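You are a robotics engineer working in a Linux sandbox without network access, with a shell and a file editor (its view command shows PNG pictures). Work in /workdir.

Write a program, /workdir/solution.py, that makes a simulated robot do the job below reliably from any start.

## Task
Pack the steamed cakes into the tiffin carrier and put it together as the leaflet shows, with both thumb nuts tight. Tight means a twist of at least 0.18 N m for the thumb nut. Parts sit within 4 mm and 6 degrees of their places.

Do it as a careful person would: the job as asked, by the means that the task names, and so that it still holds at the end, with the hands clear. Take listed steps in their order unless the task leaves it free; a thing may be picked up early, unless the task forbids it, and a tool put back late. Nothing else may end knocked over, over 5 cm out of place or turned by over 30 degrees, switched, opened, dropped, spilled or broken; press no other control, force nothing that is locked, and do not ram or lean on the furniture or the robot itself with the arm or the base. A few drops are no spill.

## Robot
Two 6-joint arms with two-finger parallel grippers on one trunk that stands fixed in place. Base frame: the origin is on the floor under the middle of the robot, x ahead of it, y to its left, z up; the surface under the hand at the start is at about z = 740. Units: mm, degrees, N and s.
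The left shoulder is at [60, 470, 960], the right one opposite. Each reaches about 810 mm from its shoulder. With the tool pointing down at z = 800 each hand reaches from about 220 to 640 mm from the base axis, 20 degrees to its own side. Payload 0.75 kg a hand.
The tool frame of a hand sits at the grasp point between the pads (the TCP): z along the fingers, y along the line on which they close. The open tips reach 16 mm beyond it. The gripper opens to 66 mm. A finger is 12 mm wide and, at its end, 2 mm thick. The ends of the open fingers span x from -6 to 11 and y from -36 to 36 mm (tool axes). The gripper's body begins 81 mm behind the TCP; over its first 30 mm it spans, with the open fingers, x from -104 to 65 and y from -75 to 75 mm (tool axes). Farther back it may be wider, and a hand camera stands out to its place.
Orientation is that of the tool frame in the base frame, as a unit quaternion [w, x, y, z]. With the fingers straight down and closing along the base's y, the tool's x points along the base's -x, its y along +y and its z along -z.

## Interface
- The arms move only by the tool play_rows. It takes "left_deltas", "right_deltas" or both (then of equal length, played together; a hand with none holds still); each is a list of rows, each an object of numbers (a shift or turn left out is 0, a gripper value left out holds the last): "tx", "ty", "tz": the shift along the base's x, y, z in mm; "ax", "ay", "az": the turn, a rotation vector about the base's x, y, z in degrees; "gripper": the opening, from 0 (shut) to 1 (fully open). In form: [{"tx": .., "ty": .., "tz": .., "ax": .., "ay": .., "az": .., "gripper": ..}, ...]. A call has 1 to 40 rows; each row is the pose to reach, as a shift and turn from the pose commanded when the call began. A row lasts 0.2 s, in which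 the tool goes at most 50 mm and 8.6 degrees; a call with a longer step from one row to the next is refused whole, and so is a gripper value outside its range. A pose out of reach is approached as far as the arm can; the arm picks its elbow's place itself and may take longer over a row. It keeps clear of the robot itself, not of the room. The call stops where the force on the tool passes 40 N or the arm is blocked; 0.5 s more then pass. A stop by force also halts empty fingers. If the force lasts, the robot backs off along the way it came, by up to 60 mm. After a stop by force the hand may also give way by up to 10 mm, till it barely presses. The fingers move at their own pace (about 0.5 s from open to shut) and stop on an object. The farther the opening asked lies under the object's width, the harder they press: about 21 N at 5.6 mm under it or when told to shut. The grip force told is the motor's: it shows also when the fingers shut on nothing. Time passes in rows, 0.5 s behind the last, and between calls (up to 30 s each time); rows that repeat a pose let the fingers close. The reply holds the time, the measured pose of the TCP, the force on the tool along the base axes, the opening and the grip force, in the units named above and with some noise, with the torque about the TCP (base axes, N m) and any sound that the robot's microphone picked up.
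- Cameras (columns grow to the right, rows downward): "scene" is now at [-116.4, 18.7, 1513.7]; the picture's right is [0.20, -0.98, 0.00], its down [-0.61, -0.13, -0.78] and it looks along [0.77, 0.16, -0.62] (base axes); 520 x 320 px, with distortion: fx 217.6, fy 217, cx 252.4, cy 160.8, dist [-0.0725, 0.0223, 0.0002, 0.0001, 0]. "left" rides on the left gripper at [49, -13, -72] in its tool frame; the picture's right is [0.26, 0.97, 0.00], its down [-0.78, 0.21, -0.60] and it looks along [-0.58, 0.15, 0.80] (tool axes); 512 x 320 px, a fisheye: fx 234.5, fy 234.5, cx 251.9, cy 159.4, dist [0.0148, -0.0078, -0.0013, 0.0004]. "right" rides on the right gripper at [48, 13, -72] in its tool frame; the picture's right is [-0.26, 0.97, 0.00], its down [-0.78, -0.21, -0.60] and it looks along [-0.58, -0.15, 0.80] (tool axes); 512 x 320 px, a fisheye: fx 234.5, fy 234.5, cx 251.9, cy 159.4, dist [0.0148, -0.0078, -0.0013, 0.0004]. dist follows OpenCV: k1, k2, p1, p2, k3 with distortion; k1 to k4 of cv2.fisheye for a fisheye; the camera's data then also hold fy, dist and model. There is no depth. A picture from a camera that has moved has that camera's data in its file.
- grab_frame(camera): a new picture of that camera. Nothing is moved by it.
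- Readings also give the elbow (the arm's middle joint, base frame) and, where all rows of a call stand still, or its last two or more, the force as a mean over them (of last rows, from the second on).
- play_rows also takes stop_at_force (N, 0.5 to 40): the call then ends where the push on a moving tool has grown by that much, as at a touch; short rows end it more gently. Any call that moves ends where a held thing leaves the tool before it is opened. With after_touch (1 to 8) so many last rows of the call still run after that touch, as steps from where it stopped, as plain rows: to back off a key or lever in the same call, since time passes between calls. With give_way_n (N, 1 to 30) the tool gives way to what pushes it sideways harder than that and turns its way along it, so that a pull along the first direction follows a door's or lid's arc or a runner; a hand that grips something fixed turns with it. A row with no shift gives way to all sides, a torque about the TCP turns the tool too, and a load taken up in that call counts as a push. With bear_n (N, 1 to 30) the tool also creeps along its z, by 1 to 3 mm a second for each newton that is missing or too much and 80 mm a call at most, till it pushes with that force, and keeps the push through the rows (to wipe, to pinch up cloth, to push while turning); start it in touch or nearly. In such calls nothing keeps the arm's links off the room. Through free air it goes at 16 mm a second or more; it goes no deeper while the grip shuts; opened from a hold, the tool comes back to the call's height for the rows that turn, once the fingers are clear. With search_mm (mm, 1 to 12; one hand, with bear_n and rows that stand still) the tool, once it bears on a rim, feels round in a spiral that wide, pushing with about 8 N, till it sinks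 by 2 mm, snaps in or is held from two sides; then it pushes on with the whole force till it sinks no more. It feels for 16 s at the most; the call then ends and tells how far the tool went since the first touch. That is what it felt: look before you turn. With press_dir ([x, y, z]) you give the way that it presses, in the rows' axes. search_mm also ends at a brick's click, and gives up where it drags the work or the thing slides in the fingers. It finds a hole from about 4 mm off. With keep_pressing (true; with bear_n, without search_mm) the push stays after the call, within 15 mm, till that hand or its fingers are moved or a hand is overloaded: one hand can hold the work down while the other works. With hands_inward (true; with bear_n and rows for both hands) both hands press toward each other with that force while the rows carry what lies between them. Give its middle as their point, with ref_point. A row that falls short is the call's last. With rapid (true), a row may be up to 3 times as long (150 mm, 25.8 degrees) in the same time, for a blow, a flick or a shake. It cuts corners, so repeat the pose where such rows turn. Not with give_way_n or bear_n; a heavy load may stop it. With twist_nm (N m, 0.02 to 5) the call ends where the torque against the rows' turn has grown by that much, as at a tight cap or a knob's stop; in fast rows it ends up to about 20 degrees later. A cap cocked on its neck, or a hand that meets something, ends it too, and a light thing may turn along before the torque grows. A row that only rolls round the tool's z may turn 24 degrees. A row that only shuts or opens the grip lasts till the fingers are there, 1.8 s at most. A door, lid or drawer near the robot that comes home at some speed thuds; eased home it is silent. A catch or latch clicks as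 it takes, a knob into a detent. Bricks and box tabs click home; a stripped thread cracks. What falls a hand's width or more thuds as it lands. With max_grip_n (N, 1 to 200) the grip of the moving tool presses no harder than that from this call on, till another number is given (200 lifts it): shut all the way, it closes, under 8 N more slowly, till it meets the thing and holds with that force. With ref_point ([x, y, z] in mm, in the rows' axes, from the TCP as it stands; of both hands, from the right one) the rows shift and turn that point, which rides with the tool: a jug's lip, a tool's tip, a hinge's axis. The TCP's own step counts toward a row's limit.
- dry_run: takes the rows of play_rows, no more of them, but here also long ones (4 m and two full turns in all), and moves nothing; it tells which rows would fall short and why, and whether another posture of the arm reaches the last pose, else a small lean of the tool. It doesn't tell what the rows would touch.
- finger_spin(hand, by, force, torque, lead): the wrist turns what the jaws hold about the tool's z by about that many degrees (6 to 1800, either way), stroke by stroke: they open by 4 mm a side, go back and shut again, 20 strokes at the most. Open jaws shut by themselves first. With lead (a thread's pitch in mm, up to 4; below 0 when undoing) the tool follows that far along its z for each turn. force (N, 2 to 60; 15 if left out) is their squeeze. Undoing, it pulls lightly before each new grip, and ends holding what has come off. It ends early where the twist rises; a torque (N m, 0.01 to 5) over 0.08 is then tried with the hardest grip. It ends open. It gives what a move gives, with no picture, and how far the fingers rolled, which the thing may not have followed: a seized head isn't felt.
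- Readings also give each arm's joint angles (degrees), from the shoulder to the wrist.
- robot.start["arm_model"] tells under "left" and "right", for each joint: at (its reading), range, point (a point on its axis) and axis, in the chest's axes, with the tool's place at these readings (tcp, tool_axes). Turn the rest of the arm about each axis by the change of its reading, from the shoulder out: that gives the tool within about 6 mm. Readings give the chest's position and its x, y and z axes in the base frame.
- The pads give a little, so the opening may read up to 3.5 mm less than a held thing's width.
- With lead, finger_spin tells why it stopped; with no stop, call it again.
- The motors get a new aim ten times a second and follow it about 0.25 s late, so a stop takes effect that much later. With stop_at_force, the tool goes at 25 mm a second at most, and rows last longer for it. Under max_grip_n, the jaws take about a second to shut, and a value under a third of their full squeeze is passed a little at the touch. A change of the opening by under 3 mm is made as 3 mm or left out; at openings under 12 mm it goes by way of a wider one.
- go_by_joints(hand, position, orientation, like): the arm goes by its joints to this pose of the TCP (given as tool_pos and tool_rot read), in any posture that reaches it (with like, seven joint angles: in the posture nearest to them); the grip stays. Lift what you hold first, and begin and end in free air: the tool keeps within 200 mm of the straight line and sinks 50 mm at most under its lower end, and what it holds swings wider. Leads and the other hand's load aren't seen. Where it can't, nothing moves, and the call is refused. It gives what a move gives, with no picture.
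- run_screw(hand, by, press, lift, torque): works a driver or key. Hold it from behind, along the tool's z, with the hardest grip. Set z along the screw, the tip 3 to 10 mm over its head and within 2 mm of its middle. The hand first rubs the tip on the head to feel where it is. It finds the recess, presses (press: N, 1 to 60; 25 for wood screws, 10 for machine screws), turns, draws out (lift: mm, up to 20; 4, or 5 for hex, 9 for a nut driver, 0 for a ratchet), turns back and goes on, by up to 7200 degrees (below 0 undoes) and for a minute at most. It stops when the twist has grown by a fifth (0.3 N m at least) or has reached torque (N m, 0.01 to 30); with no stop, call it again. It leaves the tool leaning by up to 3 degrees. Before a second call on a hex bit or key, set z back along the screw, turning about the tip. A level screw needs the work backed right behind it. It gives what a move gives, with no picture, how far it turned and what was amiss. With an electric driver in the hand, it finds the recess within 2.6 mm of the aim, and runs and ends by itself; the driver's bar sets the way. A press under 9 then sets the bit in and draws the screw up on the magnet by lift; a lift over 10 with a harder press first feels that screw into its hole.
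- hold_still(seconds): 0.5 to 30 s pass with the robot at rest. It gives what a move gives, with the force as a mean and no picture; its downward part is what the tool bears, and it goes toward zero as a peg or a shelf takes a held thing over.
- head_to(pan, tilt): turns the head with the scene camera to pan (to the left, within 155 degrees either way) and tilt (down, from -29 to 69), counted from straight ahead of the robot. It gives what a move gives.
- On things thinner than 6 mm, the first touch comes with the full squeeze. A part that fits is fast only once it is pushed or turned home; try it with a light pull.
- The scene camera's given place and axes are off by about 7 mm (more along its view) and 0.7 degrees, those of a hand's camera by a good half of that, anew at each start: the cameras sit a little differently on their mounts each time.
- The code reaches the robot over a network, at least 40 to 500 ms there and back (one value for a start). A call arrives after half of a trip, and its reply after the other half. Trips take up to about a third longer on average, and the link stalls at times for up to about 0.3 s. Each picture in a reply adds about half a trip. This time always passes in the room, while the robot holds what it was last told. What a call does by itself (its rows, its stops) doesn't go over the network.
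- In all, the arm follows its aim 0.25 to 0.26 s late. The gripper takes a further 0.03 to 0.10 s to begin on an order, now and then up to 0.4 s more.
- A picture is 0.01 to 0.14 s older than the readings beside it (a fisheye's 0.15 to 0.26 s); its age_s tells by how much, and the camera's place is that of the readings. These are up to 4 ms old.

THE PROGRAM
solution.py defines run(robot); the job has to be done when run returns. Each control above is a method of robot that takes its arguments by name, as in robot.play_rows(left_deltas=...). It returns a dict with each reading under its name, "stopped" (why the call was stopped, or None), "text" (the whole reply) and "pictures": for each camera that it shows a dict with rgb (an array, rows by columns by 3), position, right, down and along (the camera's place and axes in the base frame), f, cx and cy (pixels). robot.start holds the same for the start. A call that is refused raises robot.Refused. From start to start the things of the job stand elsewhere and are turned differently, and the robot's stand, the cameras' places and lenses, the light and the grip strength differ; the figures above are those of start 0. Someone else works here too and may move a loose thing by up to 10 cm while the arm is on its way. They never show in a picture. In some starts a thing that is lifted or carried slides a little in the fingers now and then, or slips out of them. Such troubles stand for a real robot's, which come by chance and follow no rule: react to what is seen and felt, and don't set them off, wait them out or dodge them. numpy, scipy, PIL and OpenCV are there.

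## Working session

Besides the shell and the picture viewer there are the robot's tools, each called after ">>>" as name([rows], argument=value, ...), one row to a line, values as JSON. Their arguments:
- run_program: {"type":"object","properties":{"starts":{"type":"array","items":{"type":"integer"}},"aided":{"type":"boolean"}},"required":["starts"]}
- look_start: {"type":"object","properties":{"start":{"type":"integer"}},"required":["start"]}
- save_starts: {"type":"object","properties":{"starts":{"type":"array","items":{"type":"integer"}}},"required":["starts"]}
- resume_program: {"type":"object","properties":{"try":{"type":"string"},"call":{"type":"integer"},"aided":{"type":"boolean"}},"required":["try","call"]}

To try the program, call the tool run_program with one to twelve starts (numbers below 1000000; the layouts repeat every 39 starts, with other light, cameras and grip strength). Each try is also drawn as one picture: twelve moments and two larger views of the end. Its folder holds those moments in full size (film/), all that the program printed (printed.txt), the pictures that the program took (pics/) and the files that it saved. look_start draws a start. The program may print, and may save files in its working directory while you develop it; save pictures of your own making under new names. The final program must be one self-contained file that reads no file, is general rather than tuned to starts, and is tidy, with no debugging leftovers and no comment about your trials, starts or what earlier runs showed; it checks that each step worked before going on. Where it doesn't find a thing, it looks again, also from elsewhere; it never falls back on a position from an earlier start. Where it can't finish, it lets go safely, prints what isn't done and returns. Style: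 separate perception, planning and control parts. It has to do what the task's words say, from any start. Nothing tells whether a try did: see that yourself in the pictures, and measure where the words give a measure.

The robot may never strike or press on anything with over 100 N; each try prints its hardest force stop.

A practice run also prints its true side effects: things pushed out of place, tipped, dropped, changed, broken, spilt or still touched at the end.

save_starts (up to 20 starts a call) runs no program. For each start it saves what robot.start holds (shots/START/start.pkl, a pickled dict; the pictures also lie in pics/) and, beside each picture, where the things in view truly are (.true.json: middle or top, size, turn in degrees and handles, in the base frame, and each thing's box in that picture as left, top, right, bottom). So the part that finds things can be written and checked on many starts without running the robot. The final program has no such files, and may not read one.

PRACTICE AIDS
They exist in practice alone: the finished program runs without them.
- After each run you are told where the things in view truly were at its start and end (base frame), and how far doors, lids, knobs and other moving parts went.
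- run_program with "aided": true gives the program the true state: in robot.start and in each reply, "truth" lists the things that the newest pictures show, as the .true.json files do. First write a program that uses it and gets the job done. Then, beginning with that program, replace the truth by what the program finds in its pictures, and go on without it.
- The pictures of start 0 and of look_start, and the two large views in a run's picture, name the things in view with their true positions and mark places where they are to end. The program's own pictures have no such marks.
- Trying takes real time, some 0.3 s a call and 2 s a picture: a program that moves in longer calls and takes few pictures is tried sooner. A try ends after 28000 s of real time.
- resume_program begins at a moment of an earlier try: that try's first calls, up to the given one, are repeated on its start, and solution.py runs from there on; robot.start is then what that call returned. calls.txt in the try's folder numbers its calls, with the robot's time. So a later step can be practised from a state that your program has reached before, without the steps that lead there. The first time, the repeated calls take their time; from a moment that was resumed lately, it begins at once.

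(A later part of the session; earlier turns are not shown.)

```bash
cd /workdir; ls; wc -l src/*.py; ls runs | tail -20; cat dev/mk.sh; cat dev/lg.sh; cat dev/rs.sh
```

```text
dev
old
pics
runs
shots
solution.py
src
start0
v
   173 src/a_geom.py
   120 src/b_solids.py
    81 src/c_shapes.py
   209 src/d_view.py
   233 src/e_belief.py
   322 src/f_scene.py
   455 src/g_plan.py
   144 src/h_control.py
   529 src/i_skills.py
  2266 total
013_start21
013_start7
014_start21
015_start21
016_start21
017_start21
018_start21
019_start0
019_start13
019_start3
019_start8
020_start0
021_start1
021_start14
021_start16
021_start19
021_start22
021_start27
021_start34
021_start5
#!/bin/bash
cd /workdir; cat src/*.py "$@" > solution.py
#!/bin/bash
# lg.sh run 'from pattern' lines [skip]
sed -n "/$2/,\$p" /workdir/runs/$1/log.txt | sed 's/ axis \[[^]]*\]//; s/look [0-9.]*s//; s/dyaw/dy/g; s/in hand .* rel/rel/; s/tilt 0\/0 //g; s/  */ /g; s/\[ /[/g' | awk '/^ rel|^ in hand|^ settled/{printf "%s",$0; next} {printf "\n%s",$0}' | tail -n +$((2+${4:-0})) | head -$3 | cut -c1-${W:-230}
#!/bin/bash
# rs.sh run_dir call [experiment.py] : builds a solution that resumes from a checkpoint
cd /workdir; python3 -c "
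import base64,zlib
print('RESUME='+repr(base64.b64encode(zlib.compress(open('runs/$1/ck$2.pkl','rb').read()))))" > /tmp/resume.py
dev/mk.sh dev/debug.py /tmp/resume.py dev/full.py $3
```

```bash
cd /workdir; cat src/i_skills.py | head -520
```

```text
class Hands:
    """The skills: looking for things, taking them, setting them down, and turning the nuts."""

    def __init__(self, rig, scene, planner):
        self.rig, self.scene, self.planner, self.belief = rig, scene, planner, rig.belief

    def go(self, arm, target, gap=None):
        """Takes a clear way to a pose, after the other arm has made room."""
        other = self.rig.other(arm)
        if abs(other.pose[1, 3] - target[1, 3]) < 330 or abs(other.pose[1, 3]) < 330 and other.pose[2, 3] < 970:
            self.rest(other)
        self.travel(arm, target, gap)

    def travel(self, arm, target, gap=None):
        if arm.held is not None and self.scene.on_rods(arm.held):
            self.withdraw(arm, BOARD_Z + ROD_TOP + 12 - arm.held.place[2])
        way = clear_way(self.scene, arm, target, max(gap or 0, arm.gap))
        if way is None:
            raise Trouble(f"there is no clear way for the {arm.name} arm")
        arm.follow(way, gap)

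    def rest(self, arm):
        if arm.miss(self.planner.rest_pose(arm)) > 40:
            self.travel(arm, self.planner.rest_pose(arm))

    def view(self, point, *focus, height=985, arms=None, whim=0.0):
        """Looks at a point from above; tells whether the things in focus showed."""
        arm, at = self.planner.viewpoint(point, height, arms, whim)
        if arm is None:
            return False
        self.go(arm, at)
        return self.scene.look(arm, *focus)

    def survey(self):
        """Looks the board over with both hands."""
        for arm, places in zip(self.rig.arms, ((-70, -310), (130, 340))):
            for x in places:
                self.view(apply(self.scene.board.pose, (x, 0, 0)), height=1000, arms=[arm])

    def search(self, thing):
        """Looks from more and more places until the thing is found, first where it last was."""
        grid = itertools.product((-450, -300, -150, 0, 150, 300, 450), (-110, 100), [0])
        points, last = apply(self.scene.board.pose, list(grid)), thing.place
        if last.any():
            below = np.r_[last[:2], BOARD_Z]
            points = [last if last[2] < BOARD_Z + ROD_TOP else below, below, *sorted(points, key=lambda point: norm(point - last))]
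        for whim, arms in ((1, [arm for arm in self.rig.arms if arm.held is None]), (5, self.rig.arms)):
            for point in points:
                if not thing.found:
                    self.view(point, whim=whim, arms=arms)
        if not thing.found:
            raise Lost(f"a {thing.kind} is nowhere to be seen")

    def take(self, arm, thing, grasp, opening):
        """Grips a thing with the tool at that pose in its frame; tells False if it was not as planned for."""
        grip, planned = GRIPS[thing.family], steady_pose(thing) @ grasp
        self.go(arm, planned @ BACK_OFF, opening)
        self.belief.loosen(thing, thing.spread(1.5, yaw=1) if thing.parent is None else thing.spread(0.3))
        if not self.scene.inspect(arm, thing):
            self.scene.forget(thing)
            raise Trouble(f"the {thing.kind} is not where it was")
        target = steady_pose(thing) @ grasp
        change = step_between(planned, target)
        if norm(change[:3]) > 14 or norm(change[3:]) > 9:
            return False
        arm.follow(np.concatenate([glide(arm.pose, target @ pose((0, 0, -30)), 0.5),
                                   glide(target @ pose((0, 0, -30)), target, 0.4)]))
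        arm.settle(target, 1.8)
        arm.grip(0, grip.force)
        if not grip.least < arm.gap < grip.most:
            arm.grip(opening)
            arm.move(arm.pose @ BACK_OFF, 0.5)
            raise Trouble(f"the fingers missed the {thing.kind}")
        thing.askew = thing.family == "nut" and tilt_of(thing.pose) > 5
        if thing.small:
            thing.local = pose(thing.local[:3, 3], thing.local @ inverse(thing.pose) @ target @ inverse(self.unspun(grasp)))
        if thing.family == "handle":
            askew = np.degrees(np.arctan(grasp[2, 1] / grasp[1, 1]))
            thing.local = thing.local @ HANDLE_GRIP @ pose(rotation=about(0, askew)) @ inverse(HANDLE_GRIP)
        self.belief.attach(thing, arm.hand)
        self.belief.loosen(thing, thing.spread(1.2, 1.2, 2, 2))
        arm.held = thing
        return True

    @staticmethod
    def unspun(grasp):
        """The same grasp of a round thing, in a frame whose y runs along the closing of the fingers."""
        return pose(rotation=about(2, 90 - bearing(grasp[:3, 1]))) @ grasp

    def pick(self, transfer, thing):
        arm = transfer.arm
        if self.take(arm, thing, transfer.grasp, transfer.opening):
            arm.move(raised(arm.pose, LIFT), 0.5)
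            self.check_hold(arm)

    def check_hold(self, arm, *others):
        """Makes sure by feel and by eye that the thing is still in the fingers, and finds how it sits there."""
        thing = arm.held
        if arm.gap < GRIPS[thing.family].least:
            raise Trouble(f"the {thing.kind} slipped out")
        self.belief.loosen(thing, thing.spread(0.2, 0.2, 0.3, 0.3))
        self.scene.look(arm, *others, thing)
        for other in others:
            if self.scene.belied(other):
                self.scene.forget(other)
                raise Trouble(f"the {other.kind} is not where it was")

    def aim(self, arm, goal, height):
        """The tool pose that puts the held thing that high over a goal."""
        return raised(goal, height) @ inverse(arm.held.local)

    def release(self, arm, parent=None):
        thing, at = arm.held, arm.pose
        self.belief.attach(thing, parent)
        arm.held = None
        arm.grip(GRIPS[thing.family].release)
        arm.settle(at, 3.5, tries=1)

    def withdraw(self, arm, height):
        arm.move(raised(arm.pose, height), 0.5)

    def set_down(self, transfer, thing):
        """Parks the held thing on the board."""
        arm, goal = transfer.arm, transfer.goal
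        self.go(arm, self.aim(arm, goal, LIFT))
        self.check_hold(arm)
        if not np.isfinite(strain(arm, self.aim(arm, goal, 0))) or arm.miss(self.aim(arm, goal, LIFT)) > 25:
            return
        arm.move(self.aim(arm, goal, 5), 0.4)
        arm.move(self.aim(arm, goal, 0.5), 0.15, free=False)
        self.release(arm)
        lying = tilt_of(goal) > 45
        at = thing.pose if lying else flat_pose(*thing.place[:2], BOARD_Z, yaw_of(thing.pose))
        self.belief.put(thing, at, thing.spread(4, 2, 10) if lying else thing.spread(3, yaw=2))
        if not lying:
            thing.rests.append(pose(thing.place) if thing.small else at)
        self.withdraw(arm, 45)
        if not self.scene.inspect(arm, thing):
            self.scene.forget(thing)

    def fit(self, transfer, thing):
        """Brings the held thing to its seat and lets go."""
        arm, seat = transfer.arm, transfer.seat
        local = inverse(seat.parent.pose) @ transfer.goal
        entry, hover = entry_height(thing, seat), hover_height(thing, seat)

        def aim(height):
            return self.aim(arm, seat.parent.pose @ local, height)

        def look_at(height):
            self.check_hold(arm, self.scene.frame)
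            return arm.miss(aim(height)) < 20 and np.isfinite(strain(arm, aim(height)))

        self.go(arm, aim(hover))
        if not look_at(hover):
            return
        if thing.family == "cake":
            arm.move(aim(entry + 6), 0.5)
            if not look_at(entry + 6):
                return
            arm.move(aim(12), 0.4)
            look_at(12)
            arm.settle(aim(12), 1.5)
            arm.move(aim(1), 0.15, free=False)
        else:
            arm.follow(np.concatenate([glide(arm.pose, aim(hover - 5), 0.5), glide(aim(hover - 5), aim(entry + 7), 0.4)]))
            self.thread(arm, aim, entry, look_at)
        self.release(arm, seat.parent)
        if thing.family == "nut":
            self.belief.put(thing, raised(local, entry - 6), thing.spread(0.2, 2), seat.parent)
        else:
            self.belief.put(thing, local, thing.spread(2, 1.5, 4) if thing.small else thing.spread(1.2, 2.5, 2, 0.7), seat.parent)
        self.withdraw(arm, 40)

    def thread(self, arm, aim, entry, look_at):
        """Lowers the held thing down the rods. It may catch on their tips and at the ends of their threads."""
        thing, height, catches, lifted = arm.held, entry + 7, 0, True
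        stages = [entry - 5.5] if thing.small else [entry - 9, max(entry - (ROD_TOP - THREAD_END) - 9, -1), -1]
        while height > stages[-1]:
            wobble = np.r_[self.planner.rng.normal(0, 0.25 * np.clip(catches - 1, 0, 5), 2), 0]
            if lifted:
                if not look_at(height):
                    raise Trouble(f"the {thing.kind} shifted in the fingers")
                arm.settle(shifted(aim(height - 2), wobble), 0.9)
            goal = max(stage for stage in stages if stage < height)
            arm.move(shifted(aim(goal), wobble), 0.12 if height - goal < 30 else 0.25, free=False)
            look_at(goal)
            holes = [(side * SPAN * (not thing.small), 0, 0) for side in SIDES]
            lag = (apply(thing.pose, holes) - apply(aim(goal) @ thing.local, holes))[:, 2].max()
            lifted = lag > (3 if thing.small else 4.5)
            catches += lifted
            if catches > 8:
                thing.askew = True
                raise Trouble(f"the {thing.kind} does not go down the rods")
            height = goal + lifted * (lag + 8)
            if lifted:
                self.withdraw(arm, aim(height)[2, 3] - arm.pose[2, 3])

    def haul(self, pan, site):
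        """Slides the frame to a site by the pan that sits on it."""
        arm, frame = self.rig.left, self.scene.frame
        grasp = self.planner.haul_grasp(pan, site)
        if grasp is None:
            raise Trouble("the frame is out of reach")
        local = pan.local
        if not self.take(arm, pan, grasp, GRIPS["pan"].opening):
            return
        try:
            for _ in range(6):
                step = step_between(frame.pose, site)
                length = max(norm(step[:3]) / 80, norm(step[3:]) / 20)
                if length < 0.1:
                    break
                self.slide(arm, local, moved(frame.pose, step / max(length, 1)))
            arm.move(self.aim(arm, frame.pose @ local, 0), 0.15, free=False)
        finally:
            self.release(arm, frame)
            self.belief.put(pan, local, pan.spread(1.2, 1, 1.5, 0.7), frame)
            self.withdraw(arm, 40)
        self.scene.look(arm, frame, pan)

    def slide(self, arm, local, goal):
        """One stretch of a haul, with the pan held just over its place on the frame."""
        frame = self.scene.frame
        way = raised(glide(frame.pose, goal, 0.3), 2.5) @ local @ inverse(arm.held.local)
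        self.belief.attach(frame, arm.hand)
        try:
            arm.follow(way, free=False)
        finally:
            self.belief.put(frame, flat_pose(*frame.place[:2], BOARD_Z, yaw_of(frame.pose)), frame.spread(3, yaw=3))
        self.check_hold(arm, frame)

    def recover(self):
        """After a trouble: notes what has left the fingers, and opens those again."""
        for arm in self.rig.arms:
            thing = arm.held
            if thing is not None:
                arm.grip(0, GRIPS[thing.family].force)
                if arm.gap < GRIPS[thing.family].least:
                    arm.held = None
                    self.scene.forget(thing)
                    arm.grip(GRIPS[thing.family].release)

    def leave(self, arm):
        """Sets down whatever the hand still holds, and takes it out of the way."""
        for _ in range(3):
            with contextlib.suppress(*self.rig.troubles):
                self.recover()
                transfer = arm.held and self.planner.transfer(arm.held)
                if transfer:
                    self.set_down(transfer, arm.held)
                if arm.held is None:
                    self.rest(arm)
                    return


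class Nutting:
    """Turning a thumb nut that sits on its rod. The hand stays in one place, so that the carrier does too."""

    SNUG, TIGHT = 0.12, 0.18    # N m
    SQUEEZE = 28

    def __init__(self, hands, nut, seat):
        self.hands, self.scene, self.belief, self.arm = hands, hands.scene, hands.belief, hands.rig.left
        self.nut, self.seat, self.grip = nut, seat, GRIPS["nut"]

    def __enter__(self):
        self.hands.go(self.arm, raised(self.hands.planner.stroke_middle(self.nut, self.seat), 35), self.grip.opening)
        self.watch()
        if self.scene.belied(self.nut):
            self.scene.forget(self.nut)
            raise Trouble("the nut is not on its rod")
        self.arm.move(self.middle, 0.4)
        self.centre(1.0)
        self.arm.grip(self.grip.release)
        return self

    def __exit__(self, *trouble):
        self.arm.settle(self.middle, 5, tries=1)
        self.hands.withdraw(self.arm, 45)

    @property
    def middle(self):
        return self.hands.planner.stroke_middle(self.nut, self.seat, self.arm.pose)

    @property
    def height(self):
        return self.nut.local[2, 3] - self.seat.local[2, 3]

    def watch(self, turned=0.0):
        """Finds the carrier and the nut again; the carrier may have turned along by so much."""
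        frame, nut = self.scene.frame, self.nut
        self.belief.loosen(self.arm.hand, [0.5, 0.5, 0, 0, 0, 1])
        self.belief.loosen(frame, frame.spread(1.5, yaw=1))
        self.belief.loosen(frame, carry_matrix(frame.place - nut.place)[:, 5:] * turned / 5)
        self.belief.put(nut, raised(self.seat.local, np.clip(self.height, 0, 10)), nut.spread(0.7, 1.2), frame)
        self.scene.look(self.arm, frame, nut)
        if self.scene.belied(frame):
            raise Trouble("the carrier is not where it was")

    def centre(self, within, turned=0.0):
        self.watch(turned)
        if norm(step_between(self.arm.pose, self.middle)[:3] * [1, 1, 0.7]) > within:
            self.arm.settle(self.middle, 1.2)

    def stroke(self, angle, step, twist):
        """Turns back, grips the nut, turns it and lets go.

        Tells how far the hand turned, whether the twist stopped it, and whether it was pushed aside.
        """
        arm = self.arm
        arm.roll((arm.joints_for(self.middle)[5] - arm.aim[5]) * arm.chain.sign[5] - angle / 2)
        arm.grip(0, self.SQUEEZE)
        gripped, start = self.grip.least < arm.gap < self.grip.most, arm.pose
        stopped = arm.roll(angle, step, twist_nm=twist) if gripped else None
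        arm.grip(self.grip.release)
        if not gripped:
            raise Trouble("the fingers missed the nut")
        change = step_between(start, arm.pose)
        return norm(change[3:]), "torque" in (stopped or ""), norm(change[:2]) > 3.5

    def run_down(self):
        """Quick strokes until the nut bears on the handle; tells whether it did so from the start."""
        for count in range(1, 61):
            turned, stopped, aside = self.stroke(STROKE, 23, self.SNUG)
            stopped = stopped and turned < STROKE - 12
            if stopped or aside or count % 5 == 0:
                self.centre(3)
                if self.height < (4.5 if stopped else 2 if aside else -np.inf):
                    return count == 1
        raise Trouble("the nut does not run down")

    def tighten(self):
        """Slow strokes until the twist has stopped two; where the fingers slip before that, less is asked."""
        margin = 0.12
        for _ in range(5):
            stops = 0
            for _ in range(7):
                turned, stopped, _ = self.stroke(50, 2.5, self.TIGHT + margin)
                self.centre(2.5, turned)
                stops += stopped
                if stops == 2:
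                    return
            if self.run_down():
                margin /= 1.6
        raise Trouble("the nut does not get tight")


# ======================================================================================
# The job
# ======================================================================================

def is_seated(thing, seat):
    """Whether a cake stands in its ring, a nut is on its rod, or both holes of a larger part are down on the rods."""
    local = inverse(seat.parent.pose @ seat.local) @ thing.pose
    if thing.small:
        return norm(local[:3, 3] * [1, 1, thing.family == "cake" or 0.25]) < 3.5 and tilt_of(local) < 5.5
    offsets = np.abs(apply(local, [(side * SPAN, 0, 0) for side in SIDES])) - (SPAN, 0, 0)
    return (np.abs(offsets) < (6, 6, 3.5)).all() and tilt_of(local) < 5.5


class Job:
    """The steps of the leaflet, each checked before the next."""

    def __init__(self, robot):
        self.rig = Rig(robot)
        self.scene = Scene(self.rig)
        self.planner = Planner(self.scene)
        self.hands = Hands(self.rig, self.scene, self.planner)
        self.fitted = []

    def steps(self):
        """What is to be done, in words and as a function."""
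        frame, scene = self.scene.frame, self.scene
        yield "find the things", self.find_things
        for pan, cake in zip(PANS, CAKES):
            yield f"put the {pan} on the frame", functools.partial(self.install, pan, Seat(frame, pose(LEVELS[pan] * UP)))
            tray = next(thing for thing in scene.stock if thing.kind == pan)
            if pan == PANS[0]:
                yield "bring the frame within reach", functools.partial(self.bring_near, tray)
            for side in SIDES:
                seat = Seat(tray, pose((side * SEAT, 0, PLATE)))
                yield f"put a {cake} in the {pan}", functools.partial(self.install, cake, seat)
        for kind in ("cover", "handle"):
            yield f"put the {kind} on", functools.partial(self.install, kind, Seat(frame, pose(LEVELS[kind] * UP)))
        seats = [Seat(frame, pose((side * SPAN, 0, LEVELS["nut"]))) for side in SIDES]
        for seat in seats:
            yield "screw a thumb nut on", functools.partial(self.install, "nut", seat)
        yield "tighten the thumb nuts", functools.partial(self.tighten, seats)

    def find_things(self):
        start = self.rig.robot.start
        picture = start["pictures"]["scene"]
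        for pan in (10, 30, -10, 0):
            if self.scene.find_board(picture):
                break
            self.rig.call("head_to", pan=pan, tilt=45)
            picture = self.rig.picture("scene")
        else:
            raise Trouble("the work board is nowhere to be seen")
        for arm in self.rig.arms:
            self.scene.find_mount(arm, start["pictures"][arm.name])
        for arm in self.rig.arms:
            self.scene.look(arm, picture=start["pictures"][arm.name])
        self.hands.survey()
        self.find_missing()

    def find_missing(self):
        for thing in self.scene.missing:
            self.hands.search(thing)

    def persist(self, attempt, tries):
        """Repeats an attempt until it tells that the step is done."""
        last = "too many tries"
        for _ in range(tries):
            try:
                self.find_missing()
                if attempt():
                    return
            except self.rig.troubles as trouble:
                if str(trouble) != last:
                    print(f"Trying again: {trouble}.")
                last = str(trouble)
                self.hands.recover()
        raise Trouble(last)

    def advance(self, thing, seat=None, keep_out=np.zeros((0, 2))):
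        """Picks the thing up, or puts it down if it is in hand."""
        try:
            transfer = self.planner.transfer(thing, seat, keep_out)
            if transfer is None:
                self.hands.view(thing.place, thing, whim=5)
                raise Trouble(f"no hand can move the {thing.kind}")
            if transfer.arm.held is None:
                self.hands.pick(transfer, thing)
            elif transfer.seat is None:
                self.hands.set_down(transfer, thing)
            else:
                self.hands.fit(transfer, thing)
        except Trouble:
            thing.failures += 1
            raise

    def install(self, kind, seat):
        """Gets a thing of that kind into a seat: the one in hand, or else the one nearest to the fitting arm."""
        def attempt():
            thing = min((thing for thing in self.scene.stock if thing.kind == kind and thing not in self.fitted),
                        key=lambda thing: (thing.parent is None, norm(thing.place - apply(seat.parent.pose, seat.local[:3, 3])) > 40,
                                           norm(thing.place - self.rig.left.chain.shoulder)))
            if thing.parent is None and is_seated(thing, seat):
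                self.rig.belief.attach(thing, seat.parent)
            elif thing.parent is not seat.parent:
                self.advance(thing, seat)
                return False
            elif kind != "nut":
                self.check_seat(thing, seat)
            if kind == "nut":
                with Nutting(self.hands, thing, seat) as nutting:
                    nutting.run_down()
            self.fitted.append(thing)
            return True

        self.persist(attempt, 30)

    def check_seat(self, thing, seat):
        frame, arm = self.scene.frame, self.rig.left
        self.scene.look(arm, frame, thing)
        if not self.scene.shows(thing):
            self.hands.view(thing.place, frame, thing, arms=[arm])
        shown = self.scene.shows(thing)
        if shown and is_seated(thing, seat):
            return
        if shown and not thing.small:
            self.rig.belief.attach(thing, None)
        else:
            self.scene.forget(thing)
        raise Trouble(f"the {thing.kind} does not sit right")

    def tighten(self, seats):
        """Tightens the nuts by turns, since each changes the load on the other."""
        def attempt(nut, seat):
            with Nutting(self.hands, nut, seat) as nutting:
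                nutting.tighten()
            return True

        for k in (1, 0, 1):
            self.persist(functools.partial(attempt, self.fitted[k - 2], seats[k]), 4)

    def bring_near(self, pan):
        """Slides the frame to where the wrist can turn upright over both rods, clearing the way first."""
        fixed = []

        def attempt():
            held = [arm.held for arm in self.rig.arms if arm.held]
            if not held:
                self.site, self.blockers, self.ground = self.planner.site(fixed)
            if norm(step_between(self.scene.frame.pose, self.site)) < 1:
                return True
            for thing in held or self.blockers:
                if not held and self.planner.transfer(thing, keep_out=self.ground) is None:
                    fixed.append(thing)
                else:
                    self.advance(thing, keep_out=self.ground)
                return False
            self.hands.haul(pan, self.site)
            fixed.clear()
            return False

        self.persist(attempt, 24)

    def finish(self):
        for arm in self.rig.arms:
            self.hands.leave(arm)


def run(robot):
    job = Job(robot)
    steps = list(job.steps())
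```

```bash
cd /workdir; tail -12 src/i_skills.py; cat src/g_plan.py
```

```text
def run(robot):
    job = Job(robot)
    steps = list(job.steps())
    for index, (words, step) in enumerate(steps):
        try:
            step()
        except (Lost, *job.rig.troubles) as trouble:
            print(f"Stopped: {trouble}. Not done: " + "; ".join(words for words, _ in steps[index:]) + ".")
            break
    else:
        print("The carrier is packed and put together, and both thumb nuts are tight.")
    job.finish()


# ======================================================================================
# Planning: grasps, free space, ways, and where to put things down
# ======================================================================================

DOWN = np.diag([-1.0, 1.0, -1.0])
BACK_OFF = pose((0, 0, -45))        # from a grasp to where the hand takes its last look
LIFT = 30.0
NUT_GRASP_HEIGHT = 22.5
STROKE = 90.0                       # the open fingers would meet the handle in a longer one
MOST_LEAN = 56.0
HANDLE_GRIP = pose(51 * UP)

Grip = namedtuple("Grip", "opening release least most force")
GRIPS = {"pan": Grip(30, 20, 1, 9, 200), "cover": Grip(46, 34, 15, 24, 200), "handle": Grip(42, 30, 11, 20, 200),
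         "nut": Grip(46, 33, 21, 28, 200), "cake": Grip(60, 48, 29, 44, 4)}
Seat = namedtuple("Seat", "parent local")
Transfer = namedtuple("Transfer", "cost arm grasp opening goal seat")


def tool_turn(yaw, lean=0.0):
    """The tool pointing down with its camera side at yaw + 180; a lean swings its body to that side."""
    return about(2, yaw) @ about(1, -np.asarray(lean)) @ DOWN


def spun(count):
    """That many poses, turned evenly about z."""
    return pose(rotation=about(2, np.arange(count) * 360 / count))


def grasp_table(family):
    """Tool poses in a thing's own frame, and what each costs when the thing is to be fitted with it.

    Parts with lugs are best held so that the camera sees the holes.
    """
    def at(height, yaw, lean, depth=8, side=3):
        return pose(height * UP, tool_turn(yaw, lean)) @ pose((-side, 0, -depth))

    if family == "pan":
        table = [(pose(PAN_WALL * heading(s * angle) + 42 * UP, tool_turn(s * (angle + 90), lean)),
                  ((angle - 38) / 20) ** 2 + ((lean + 33) / 11) ** 2 + 9 * (s < 0) if angle < 80 and -50 < lean < 0 else np.inf)
                 for s in SIDES for angle in (38, 55, 72, 90, 115, 142) for lean in (-54, -42, -30, -15, 0, 25)]
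    elif family == "cover":
        table = [(at(15.5, yaw, lean), ((yaw - 90) / 35) ** 2 + ((lean + 15) / 25) ** 2)
                 for yaw in range(0, 180, 15) for lean in (-36, -24, -12, 0, 15, 30)]
    elif family == "handle":
        table = [(at(HANDLE_GRIP[2, 3], 0, lean), ((lean + 30) / 15) ** 2) for lean in (-42, -32, -22, -10, 0, 15, 30)]
    elif family == "nut":
        table = [(at(9.5, 0, lean, 12, 2 * (lean != 0)), np.inf if lean else 0) for lean in range(-135, 136, 9)]
    else:
        table = [(at(23, 0, lean), ((lean + 8) / 30) ** 2 if abs(lean) < 45 else np.inf) for lean in range(-132, 133, 11)]
    return tuple(np.array(column) for column in zip(*table))


GRASPS = {family: grasp_table(family) for family in GRIPS}


def steady_pose(thing):
    """The thing's pose; for a round one, without the turn about its own axis that no picture shows."""
    return pose(thing.place, swing(UP, thing.pose[:3, 2])) if thing.small else thing.pose


def entry_height(thing, seat):
    """How far over its seat a thing meets the tips of the rods, or a cake the rim of its pan."""
    if thing.family == "cake":
        return PAN_HEIGHT - PLATE
    return ROD_TOP - seat.local[2, 3] - (PAN_HEIGHT - PLATE) * (thing.family == "pan")


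def hover_height(thing, seat):
    """How far over its seat a thing is clear of the carrier."""
    return entry_height(thing, seat) + (PAN_HEIGHT + 10 if thing.family == "pan" else 18)


@functools.lru_cache(maxsize=None)
def hand_points(name, gap):
    """Points on a hand in its tool frame, and how much room each needs besides."""
    fingers = gripper_solids(gap)
    near, far = skin_of(fingers, 4), skin_of(fingers, 9)
    side = -13 if name == "left" else 13
    body = skin_of([box((-25, 25), (-75, 75), (-111, -81), "robot"), box((-104, -25), (-25, 25), (-150, -100), "robot"),
                    box((25, 65), (side - 20, side + 20), (-111, -60), "robot")], 11)
    points = np.vstack([near[near[:, 2] > -14], far[far[:, 2] <= -14]])
    return np.vstack([points, body]), np.r_[np.zeros(len(points)), np.full(len(body), 4.0)]


@functools.lru_cache(maxsize=None)
def coarse_skin(kind):
    return skin_of(SOLIDS[kind], 7)


class Space:
    """The free space over the table, leaving out one thing and what rides on it."""

    ENOUGH, LIMB = 24.0, 42.0

    def __init__(self, scene, ignored=None):
        self.to_board = inverse(scene.board.pose)
        others = [thing for thing in scene.things[2:] if not thing.rides_on(ignored)]
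        self.points = np.vstack([apply(thing.pose, SKINS[thing.kind]) for thing in others] + [np.zeros((1, 3))])
        self.tree = cKDTree(self.points, balanced_tree=False, compact_nodes=False)

    def distance(self, points, within, floor=True):
        """From each point to the nearest thing, the leaflet behind the board, or the floor under it."""
        x, y, z = np.moveaxis(apply(self.to_board, points), -1, 0)
        result = np.minimum(self.tree.query(points, distance_upper_bound=within)[0], within)
        result = np.minimum(result, np.maximum.reduce([195 - y, np.abs(x) - 340, z - 260]))
        beside = np.maximum(np.abs(x) - BOARD_HALF[0], np.abs(y) - BOARD_HALF[1])
        return np.minimum(result, 1.6 * (z + np.clip(beside - 3, 0, BOARD_Z - TABLE_Z))) if floor else result

    def room(self, arm, poses, gap, load=None):
        """The least clearance of the arm, and of the thing it holds, at each of these tool poses."""
        points, needs = hand_points(arm.name, round(gap))
        if load is not None:
            extra = apply(load.local, coarse_skin(load.kind))
            points, needs = np.vstack([points, extra]), np.r_[needs, np.zeros(len(extra))]
        _, elbow, wrist, tcp = arm.chain.links(arm.chain.joints(poses))
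        limb = np.concatenate([np.linspace(elbow, wrist, 9), np.linspace(wrist, (wrist + 1.5 * tcp) / 2.5, 6)[:4]])
        return np.minimum((self.distance(apply(poses, points), self.ENOUGH + 4) - needs).min(-1),
                          self.distance(limb, self.ENOUGH + self.LIMB).min(0) - self.LIMB).clip(None, self.ENOUGH)


def crowding(room):
    """What it costs to work with so little clearance."""
    return 36 / room - 36 / Space.ENOUGH if room > 2 else 60 - 10 * room if room > -3 else np.inf


def strain(arm, poses):
    """What each tool pose costs for being near the ends of the joints' ranges; inf beyond them."""
    joints = arm.joints_for(poses)
    slack = arm.chain.slack(joints)
    lean = 180 - tilt_of(poses)
    cost = 3 * (np.maximum(1 - slack / 20, 0) ** 2).sum(-1) + (joints[..., 3] / 70) ** 2 + (lean / 40) ** 4 + np.maximum(lean - 46, 0) / 2
    return np.where((slack.min(-1) < 0) | (lean > MOST_LEAN), np.inf, cost)


def approach_strain(arm, poses):
    return np.maximum.reduce([strain(arm, p) for p in (poses, poses @ BACK_OFF, raised(poses, LIFT))])


def column_strain(arm, poses, height):
    return np.maximum(strain(arm, poses), strain(arm, raised(poses, height)))


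def onward_costs(arm, thing, spots, seat):
    """What it would cost at least to fit the thing from each of these poses, if nothing stood in the way."""
    (grasps, costs), spins = GRASPS[thing.family], spun(12 if thing.small else 2)
    if seat is not None:
        costs = costs + column_strain(arm, seat.parent.pose @ seat.local @ spins @ grasps[:, None], hover_height(thing, seat)).min(1)
    usable = np.isfinite(costs)
    return (approach_strain(arm, spots[:, None, None] @ (spins[:, None] @ grasps[usable])) + costs[usable]).min((1, 2), initial=np.inf)


def travel(arm, poses):
    """A small cost for the time that it takes to get to each pose."""
    return np.abs((arm.joints_for(poses) - arm.linkage.joints) * [2, 2, 2, 1, 1, 1]).max(-1) / 200


def cheapest(bounds, extra, patience=150):
    """The least sum of a bound and its extra cost, and its index; extras are worked out only as needed."""
    best = np.inf, None
    for count, flat in enumerate(np.argsort(bounds, axis=None)[:10 * patience]):
        index = np.unravel_index(flat, bounds.shape)
        if bounds[index] >= best[0] or count > patience and best[1] is not None:
            break
        cost = bounds[index] + extra(*index)
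        if cost < best[0]:
            best = cost, index
    return best


def easing(length):
    """The shares of a move done after each row, for one that would take so many rows at full speed."""
    count = int(length) + (3 if length > 1 else 1)
    speeds = np.minimum(np.minimum(np.arange(count), np.arange(count)[::-1]) + 0.6, 1.3) if count > 4 else np.ones(count)
    return np.cumsum(speeds) / speeds.sum()


def glide(a, b, pace=1.0):
    """The poses of a straight move, one a row."""
    step = step_between(a, b)
    return np.array([moved(a, share * step) for share in easing(max(norm(step[:3]) / 36, norm(step[3:]) / 6.5) / pace)])


def step_sizes(poses):
    """The shift and the turn from each pose to the next."""
    cosine = ((poses[1:, :3, :3] * poses[:-1, :3, :3]).sum((1, 2)) - 1) / 2
    return norm(np.diff(poses[:, :3, 3], axis=0), axis=1), np.degrees(np.arccos(np.clip(cosine, -1, 1)))


def detour(chain, ends, height, swerve):
    """Joint angles along a way between two poses: up to a height, over with a swerve at its middle, and down."""
    rises = np.maximum(height - ends[:, 2, 3], 0)
    up, down = (chain.joints(raised(end, np.linspace(0, rise, int(rise / 15) + 1 + (rise > 0)))) for end, rise in zip(ends, rises))
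    middle = (up[-1] + down[-1]) / 2
    bump = wrap(chain.joints(shifted(chain.tool(middle), swerve)) - middle) if norm(swerve) else np.zeros(6)
    count = int(((np.abs(up[-1] - down[-1]) + 3 * np.abs(bump)) / [2, 2, 3, 5, 5, 8]).max()) + 2
    over = np.linspace(up[-1], down[-1], count) + np.outer(np.sin(np.linspace(0, np.pi, count)), bump)
    joints = np.vstack([up[:-1], over, down[-2::-1]])
    return joints.clip(np.minimum(chain.LOW, joints[[0, -1]].min(0)), np.maximum(chain.HIGH, joints[[0, -1]].max(0)))


def clear_way(scene, arm, target, gap):
    """The poses, one a row, of the lowest way to the target that keeps clear of everything; None if there is none."""
    space, chain, ends = Space(scene, arm.held), arm.chain, np.array([arm.pose, target])
    heights = np.arange(np.clip(ends[:, 2, 3].min(), 1000 if scene.missing else 0, 1100), 1110, 30)
    swerves = [(0, 0, 0), (-70, 0, 0), (-140, 0, 0), (-70, 0, 70), (-210, 0, 0), (-100, 100, 0), (-100, -100, 0)]
    best = -np.inf, None, None
    for swerve, height in itertools.product(swerves, heights):
        joints = detour(chain, ends, height, swerve)
        poses = chain.tool(joints)
        room, (shifts, turns) = space.room(arm, poses, gap, arm.held), step_sizes(poses)
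        gone = np.r_[0, np.cumsum(shifts + turns)]
        wanted = np.minimum(np.minimum(room[0] + 0.08 * gone, room[-1] + 0.08 * (gone[-1] - gone)), 22) - 3
        spare = (room - wanted).min()
        if spare > best[0] + 0.5:
            speeds = np.clip(1.5 * np.minimum(room[1:], room[:-1]), 12, 36)
            best = spare, joints, np.r_[0, np.cumsum(np.maximum(shifts / speeds, turns / 6.5) + 1e-6)]
        if spare >= 0 or best[0] > -5 and height == heights[-1]:
            break
    spare, joints, rows = best
    if spare < -12:
        return None
    return chain.tool(np.column_stack([np.interp(rows[-1] * easing(rows[-1]), rows, angles) for angles in joints.T]))


class Mover:
    """Weighs the ways in which one arm can take one thing, where it is or from another pose, and set it down."""

    def __init__(self, space, arm, thing, rng, origin=None):
        self.space, self.arm, self.thing, self.grip = space, arm, thing, GRIPS[thing.family]
        self.spins = spun(24 if thing.small else 2)
        self.holding = arm.held is thing and origin is None
        self.opening = self.grip.release + 4 if thing.place[2] > BOARD_Z + 10 and origin is None else self.grip.opening
        if self.holding:
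            self.grasps = self.takes = inverse(thing.local)[None]
            self.fit_costs = self.take_costs = np.zeros(1)
            if thing.family in ("nut", "cake") and 180 - tilt_of(self.grasps[0]) > (4 if thing.family == "nut" else 52):
                self.fit_costs = np.full(1, np.inf)
        else:
            self.grasps, self.fit_costs = GRASPS[thing.family]
            self.take_costs, self.takes = self.weigh_takes(steady_pose(thing) if origin is None else origin, rng)

    def weigh_takes(self, origin, rng):
        """For each grasp the cost of taking the thing, and the grasp as it is best turned.

        The handle may also be taken askew, since it swings into line as the fingers shut.
        """
        turns = self.spins
        if self.thing.family == "handle":
            turns = (HANDLE_GRIP @ pose(rotation=about(0, [0, -10, 10, -20, 20])) @ inverse(HANDLE_GRIP) @ turns[:, None]).reshape(-1, 4, 4)
        takes = turns @ self.grasps[:, None]
        poses = origin @ takes
        bounds = approach_strain(self.arm, poses) + travel(self.arm, poses) + (poses[..., 2, 1] / (0.3 if self.thing.small else 0.13)) ** 2
        bounds += rng.uniform(0, self.thing.failures, bounds.shape)

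        def extra(at):
            return crowding(self.space.room(self.arm, np.array([at, at @ pose((0, 0, -22)), at @ BACK_OFF, raised(at, LIFT)]),
                                            self.opening).min())

        found = [cheapest(row, lambda k: extra(options[k]), 8) for row, options in zip(bounds, poses)]
        return np.array([cost for cost, _ in found]), np.array([row[index or 0] for row, (_, index) in zip(takes, found)])

    def column_crowding(self, at, height):
        heights = np.linspace(0, height ** 0.5, 3 + int(height / 40)) ** 2
        return crowding(self.space.room(self.arm, raised(at, heights), self.grip.release).min())

    def seat_goals(self, seat):
        """The poses in which the thing sits right, and the tool's for each grasp and each of those."""
        goals = seat.parent.pose @ seat.local @ spun(36 if self.thing.small else 2)
        return goals, goals @ self.grasps[:, None]

    def fit(self, seat):
        """The best transfer straight to the seat."""
        goals, poses = self.seat_goals(seat)
        height = hover_height(self.thing, seat)
        bounds = (self.take_costs + self.fit_costs)[:, None] + column_strain(self.arm, poses, height)
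        bounds += travel(self.arm, poses) * self.holding
        cost, index = cheapest(bounds, lambda g, k: self.column_crowding(poses[g, k], height), 300)
        return Transfer(cost, self.arm, self.takes[index[0]], self.opening, goals[index[1]], seat) if index else None

    def resting_poses(self):
        """Poses on a flat floor to let the thing go in, with their costs: a tipped thing may be left to rock or lie."""
        tips = {0: 0.0}
        if self.thing.small and (tilt_of(self.thing.pose) > 38 or self.holding):
            lying = 80 if self.thing.family == "cake" else 90
            tips.update({s * tip: cost for s in SIDES for tip, cost in ((9, 1.5), (18, 5), (lying, 30))})
        poses = pose(rotation=about(1, np.array(list(tips))))
        points = apply(poses, SKINS[self.thing.kind])
        return shifted(poses, -points.mean(1) * [1, 1, 0] - points.min(1) * UP), np.array(list(tips.values()))

    def park(self, spots, spot_costs):
        """The best transfer to one of these upright poses on the board, and that pose's index."""
        rests, rest_costs = self.resting_poses()
        usable = np.flatnonzero(np.isfinite(self.take_costs))
        goals = (spots[:, None, None] @ (self.spins[::2 if self.thing.small else 1, None] @ rests)).reshape(-1, 4, 4)
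        costs = (spot_costs[:, None, None] + np.zeros((len(goals) // len(spots) // len(rests), 1)) + rest_costs).ravel()
        poses = goals @ self.grasps[usable, None]
        bounds = self.take_costs[usable, None] + costs + column_strain(self.arm, poses, 2 * LIFT)
        bounds += travel(self.arm, poses) * self.holding
        cost, index = cheapest(bounds, lambda g, k: self.column_crowding(poses[g, k], 2 * LIFT))
        if index is None:
            return None, None
        transfer = Transfer(cost, self.arm, self.takes[usable[index[0]]], self.opening, goals[index[1]], None)
        return transfer, index[1] * len(spots) // len(goals)


def free_spots(scene, space, thing, keep_out):
    """Upright poses on the board in which the thing would stand free, and a cost for near neighbours."""
    grid = np.array(list(itertools.product(np.arange(-410, 411, 10.0), np.arange(-150, 151, 10.0), [0])))
    places = apply(scene.board.pose, grid)
    taken = cKDTree(np.vstack([space.points[::3, :2], keep_out]))
    body = {"pan": 64, "cover": 64, "handle": 11, "cake": 22, "nut": 13}[thing.family]
    places = places[(taken.query(places[:, :2])[0] > body + 7) & (scene.inset(places) > min(body + 12, 50))]
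    spots = pose(places[:, None], about(2, np.arange(0, 180, 180 if thing.small else 15))).reshape(-1, 4, 4)
    room = taken.query(spots[:, :2, 3])[0] - body
    if not thing.small:
        ends = apply(spots, [(s * x, 0, 0) for s in SIDES for x in (26, 52, 78)])
        room = np.minimum(room, taken.query(ends[..., :2])[0].min(1) - 14)
        room = np.where(scene.inset(ends).min(1) > (5 if thing.family == "handle" else -30), room, 0)
    return spots[room > 7], 60 / room[room > 7]


def spot_marks(spots):
    """Points that lie the farther apart the more the upright poses differ."""
    return np.c_[spots[:, :2, 3], 25 * heading(2 * yaw_of(spots))]


class Planner:
    """Decides on the next transfer, on where the frame is to stand, and on where to look from."""

    def __init__(self, scene):
        self.scene, self.arms, self.fitter = scene, scene.rig.arms, scene.rig.left
        self.rng = np.random.default_rng(0)

    def transfer(self, thing, seat=None, keep_out=np.zeros((0, 2))):
        """The next transfer that gets a thing to its seat, by way of a spot on the board if need be.

        Without a seat, it gets the thing away from the keep_out points.
        """
        space = Space(self.scene, thing)
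        holder = next((arm for arm in self.arms if arm.held is thing), None)
        movers = [Mover(space, arm, thing, self.rng) for arm in self.arms if holder in (None, arm)]
        direct = movers[0].fit(seat) if seat and movers[0].arm is self.fitter else None
        if direct and holder and thing.askew:
            direct = direct._replace(cost=direct.cost + 100)
        if direct and direct.cost < (30 if holder else 14):
            return direct
        movers = [mover for mover in movers if np.isfinite(mover.take_costs).any()]
        spots, costs = free_spots(self.scene, space, thing, keep_out)
        costs = costs + norm(spots[:, :3, 3] - thing.place, axis=1) / 250 + 3
        for rest in thing.rests:
            costs += 8 * (norm(spot_marks(spots) - spot_marks(rest[None]), axis=1) < 25)
        for count in (30, 150) if len(spots) else ():
            options = [self.stopover(mover, spots[near], costs[near], seat)
                       for mover in movers for near in [self.shortlist(spots, costs, mover.arm, count)]]
            if any(options):
                return min(filter(None, options + [direct]), key=lambda option: option.cost)
        return direct

    def shortlist(self, spots, costs, arm, count):
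        """The indices of some good spots, well apart, in reach of this arm and of the one that fits things."""
        for user in (arm, self.fitter):
            reach = norm(spots[:, :2, 3] - user.chain.shoulder[:2], axis=1)
            costs = costs + (np.maximum(reach - 540, 0) / 50) ** 2 + (np.maximum(330 - reach, 0) / 50) ** 2
        marks, chosen = spot_marks(spots), []
        while len(chosen) < count and np.isfinite(costs).any():
            chosen.append(costs.argmin())
            costs = np.where(norm(marks - marks[chosen[-1]], axis=1) < 22, np.inf, costs)
        return chosen

    def stopover(self, mover, spots, costs, seat):
        """The best transfer to one of the spots, counting what it costs to go on from there."""
        detoured = 25 + np.abs(norm(spots[:, :2, 3] - self.fitter.chain.shoulder[:2], axis=1) - 450) / 10
        onward, checked = np.minimum(onward_costs(self.fitter, mover.thing, spots, seat), detoured), set()
        while True:
            option, k = mover.park(spots, costs + onward)
            if option is None or k in checked or len(checked) == 12:
                return option
            checked.add(k)
            fitter = Mover(mover.space, self.fitter, mover.thing, self.rng, spots[k])
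            cost = getattr(fitter.fit(seat), "cost", np.inf) if seat else min(fitter.take_costs + fitter.fit_costs)
            onward[k] = np.clip(cost - 5, onward[k], detoured[k])

    def site(self, fixed):
        """Where the frame should stand for the fitting arm to turn both nuts.

        Gives that pose, the things in the way there (none of the fixed ones), and the ground it passes over.
        """
        frame, shoulder = self.scene.frame, self.fitter.chain.shoulder
        steps = np.array(list(itertools.product(np.arange(-195, 61, 15), np.arange(-60, 391, 15), (0, -15, 15, -30, 30))))
        sites = pose(frame.place + steps * [1, 1, 0], about(2, yaw_of(frame.pose) + steps[:, 2]))
        reach = norm(apply(sites, [(s * SPAN, 0, 0) for s in SIDES])[..., :2] - shoulder[:2], axis=2)
        corners = apply(sites, list(itertools.product((-94, 94), (-67, 67), [0])))
        bounds = (np.maximum(reach.max(1) - 525, 0) / 10) ** 2 + (np.maximum(380 - reach.min(1), 0) / 20) ** 2
        bounds += (np.minimum(self.scene.inset(corners).min(1), 0) / 8) ** 2 + (np.minimum(sites[:, 1, 3] - 250, 0) / 40) ** 2
        bounds += 2 * steps.any(1) + norm(steps[:, :2], axis=1) / 120 + (steps[:, 2] / 15) ** 2
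        loose = [thing for thing in self.scene.things[2:] if not thing.rides_on(frame)]
        trees = [cKDTree(apply(thing.pose, coarse_skin(thing.kind))[:, :2]) for thing in loose]
        sole = np.array(list(itertools.product(np.linspace(-94, 94, 17), np.linspace(-67, 67, 13), [0])))

        def passage(k):
            ground = apply(glide(frame.pose, sites[k]), sole).reshape(-1, 3)
            fresh = ground[(np.abs(apply(inverse(frame.pose), ground)[:, :2]) > [97, 70]).any(1), :2]
            return ground[:, :2], [tree.query(fresh, distance_upper_bound=40)[0].min(initial=40) for tree in trees]

        def extra(k):
            return sum((np.inf if thing in fixed else 3 if thing.small else 5) if gap < 12 else 15 / gap - 15 / 40
                       for thing, gap in zip(loose, passage(k)[1]))

        _, index = cheapest(bounds, extra, 600)
        ground, gaps = passage(index)
        return sites[index], [thing for thing, gap in zip(loose, gaps) if gap < 12], ground

    def haul_grasp(self, pan, site):
        """The grasp of the pan on the frame with which the frame is best slid to the site, or None."""
        arm, space = self.fitter, Space(self.scene, pan)
        mover = Mover(space, arm, pan, self.rng)
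        beside = Space(self.scene, self.scene.frame)
        poses = np.array([moved(self.scene.frame.pose, share * step_between(self.scene.frame.pose, site))
                          for share in np.linspace(0, 1, 6)]) @ pan.local @ mover.takes[:, None]
        bounds = mover.take_costs + column_strain(arm, poses, 40).max(1) + mover.fit_costs.clip(0, 3)
        _, index = cheapest(bounds, lambda g: crowding(beside.room(arm, poses[g], GRIPS["pan"].release).min())
                            + mover.column_crowding(pan.pose @ mover.takes[g], 60))
        return None if index is None else mover.takes[index]

    def viewpoint(self, point, height, arms=None, whim=0.0):
        """An arm, and a pose at least that high from which its camera has the point in view."""
        space, best = Space(self.scene), (np.inf, None, None)
        turns = tool_turn(np.arange(0, 360, 20)[:, None, None], np.array([-25, -10, 5, 20])[:, None])
        sights = turns[..., :3, 2] * np.cos(np.radians([8, 22]))[:, None] - turns[..., :3, 0] * np.sin(np.radians([8, 22]))[:, None]
        for arm in arms or self.arms:
            mounts = turns @ arm.told_mount[:3, 3]
            distance = (height + mounts[..., 2] - point[2]) / -sights[..., 2]
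            poses = pose(point - distance[..., None] * sights - mounts, turns)
            bounds = strain(arm, poses) + 2 * travel(arm, poses) + distance / 60 + self.rng.uniform(0, whim, distance.shape)
            cost, index = cheapest(bounds, lambda *k: 3 * crowding(space.room(arm, poses[k][None], arm.gap)[0]), 30)
            if cost < best[0]:
                best = cost, arm, poses[index]
        return best[1:]

    def stroke_middle(self, nut, seat, near=None):
        """The tool's pose halfway through a stroke on a nut, with the fingers abreast of the handle.

        Of the two, it is the one nearer to a given pose, or else the one that shows the carrier if the wrist allows.
        """
        place = apply(seat.parent.pose, [*nut.local[:2, 3], seat.local[2, 3]])
        facing, averted = pose(place + NUT_GRASP_HEIGHT * UP, tool_turn(bearing(seat.parent.place - place) + np.array([0, 180])))
        if near is not None:
            return facing if near[:3, 0] @ facing[:3, 0] > 0 else averted
        return facing if abs(self.fitter.joints_for(facing)[5]) + STROKE / 2 < Chain.HIGH[5] - 10 else averted

    def rest_pose(self, arm):
        return pose(arm.chain.shoulder + [270, 0, 70], tool_turn(0))
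```

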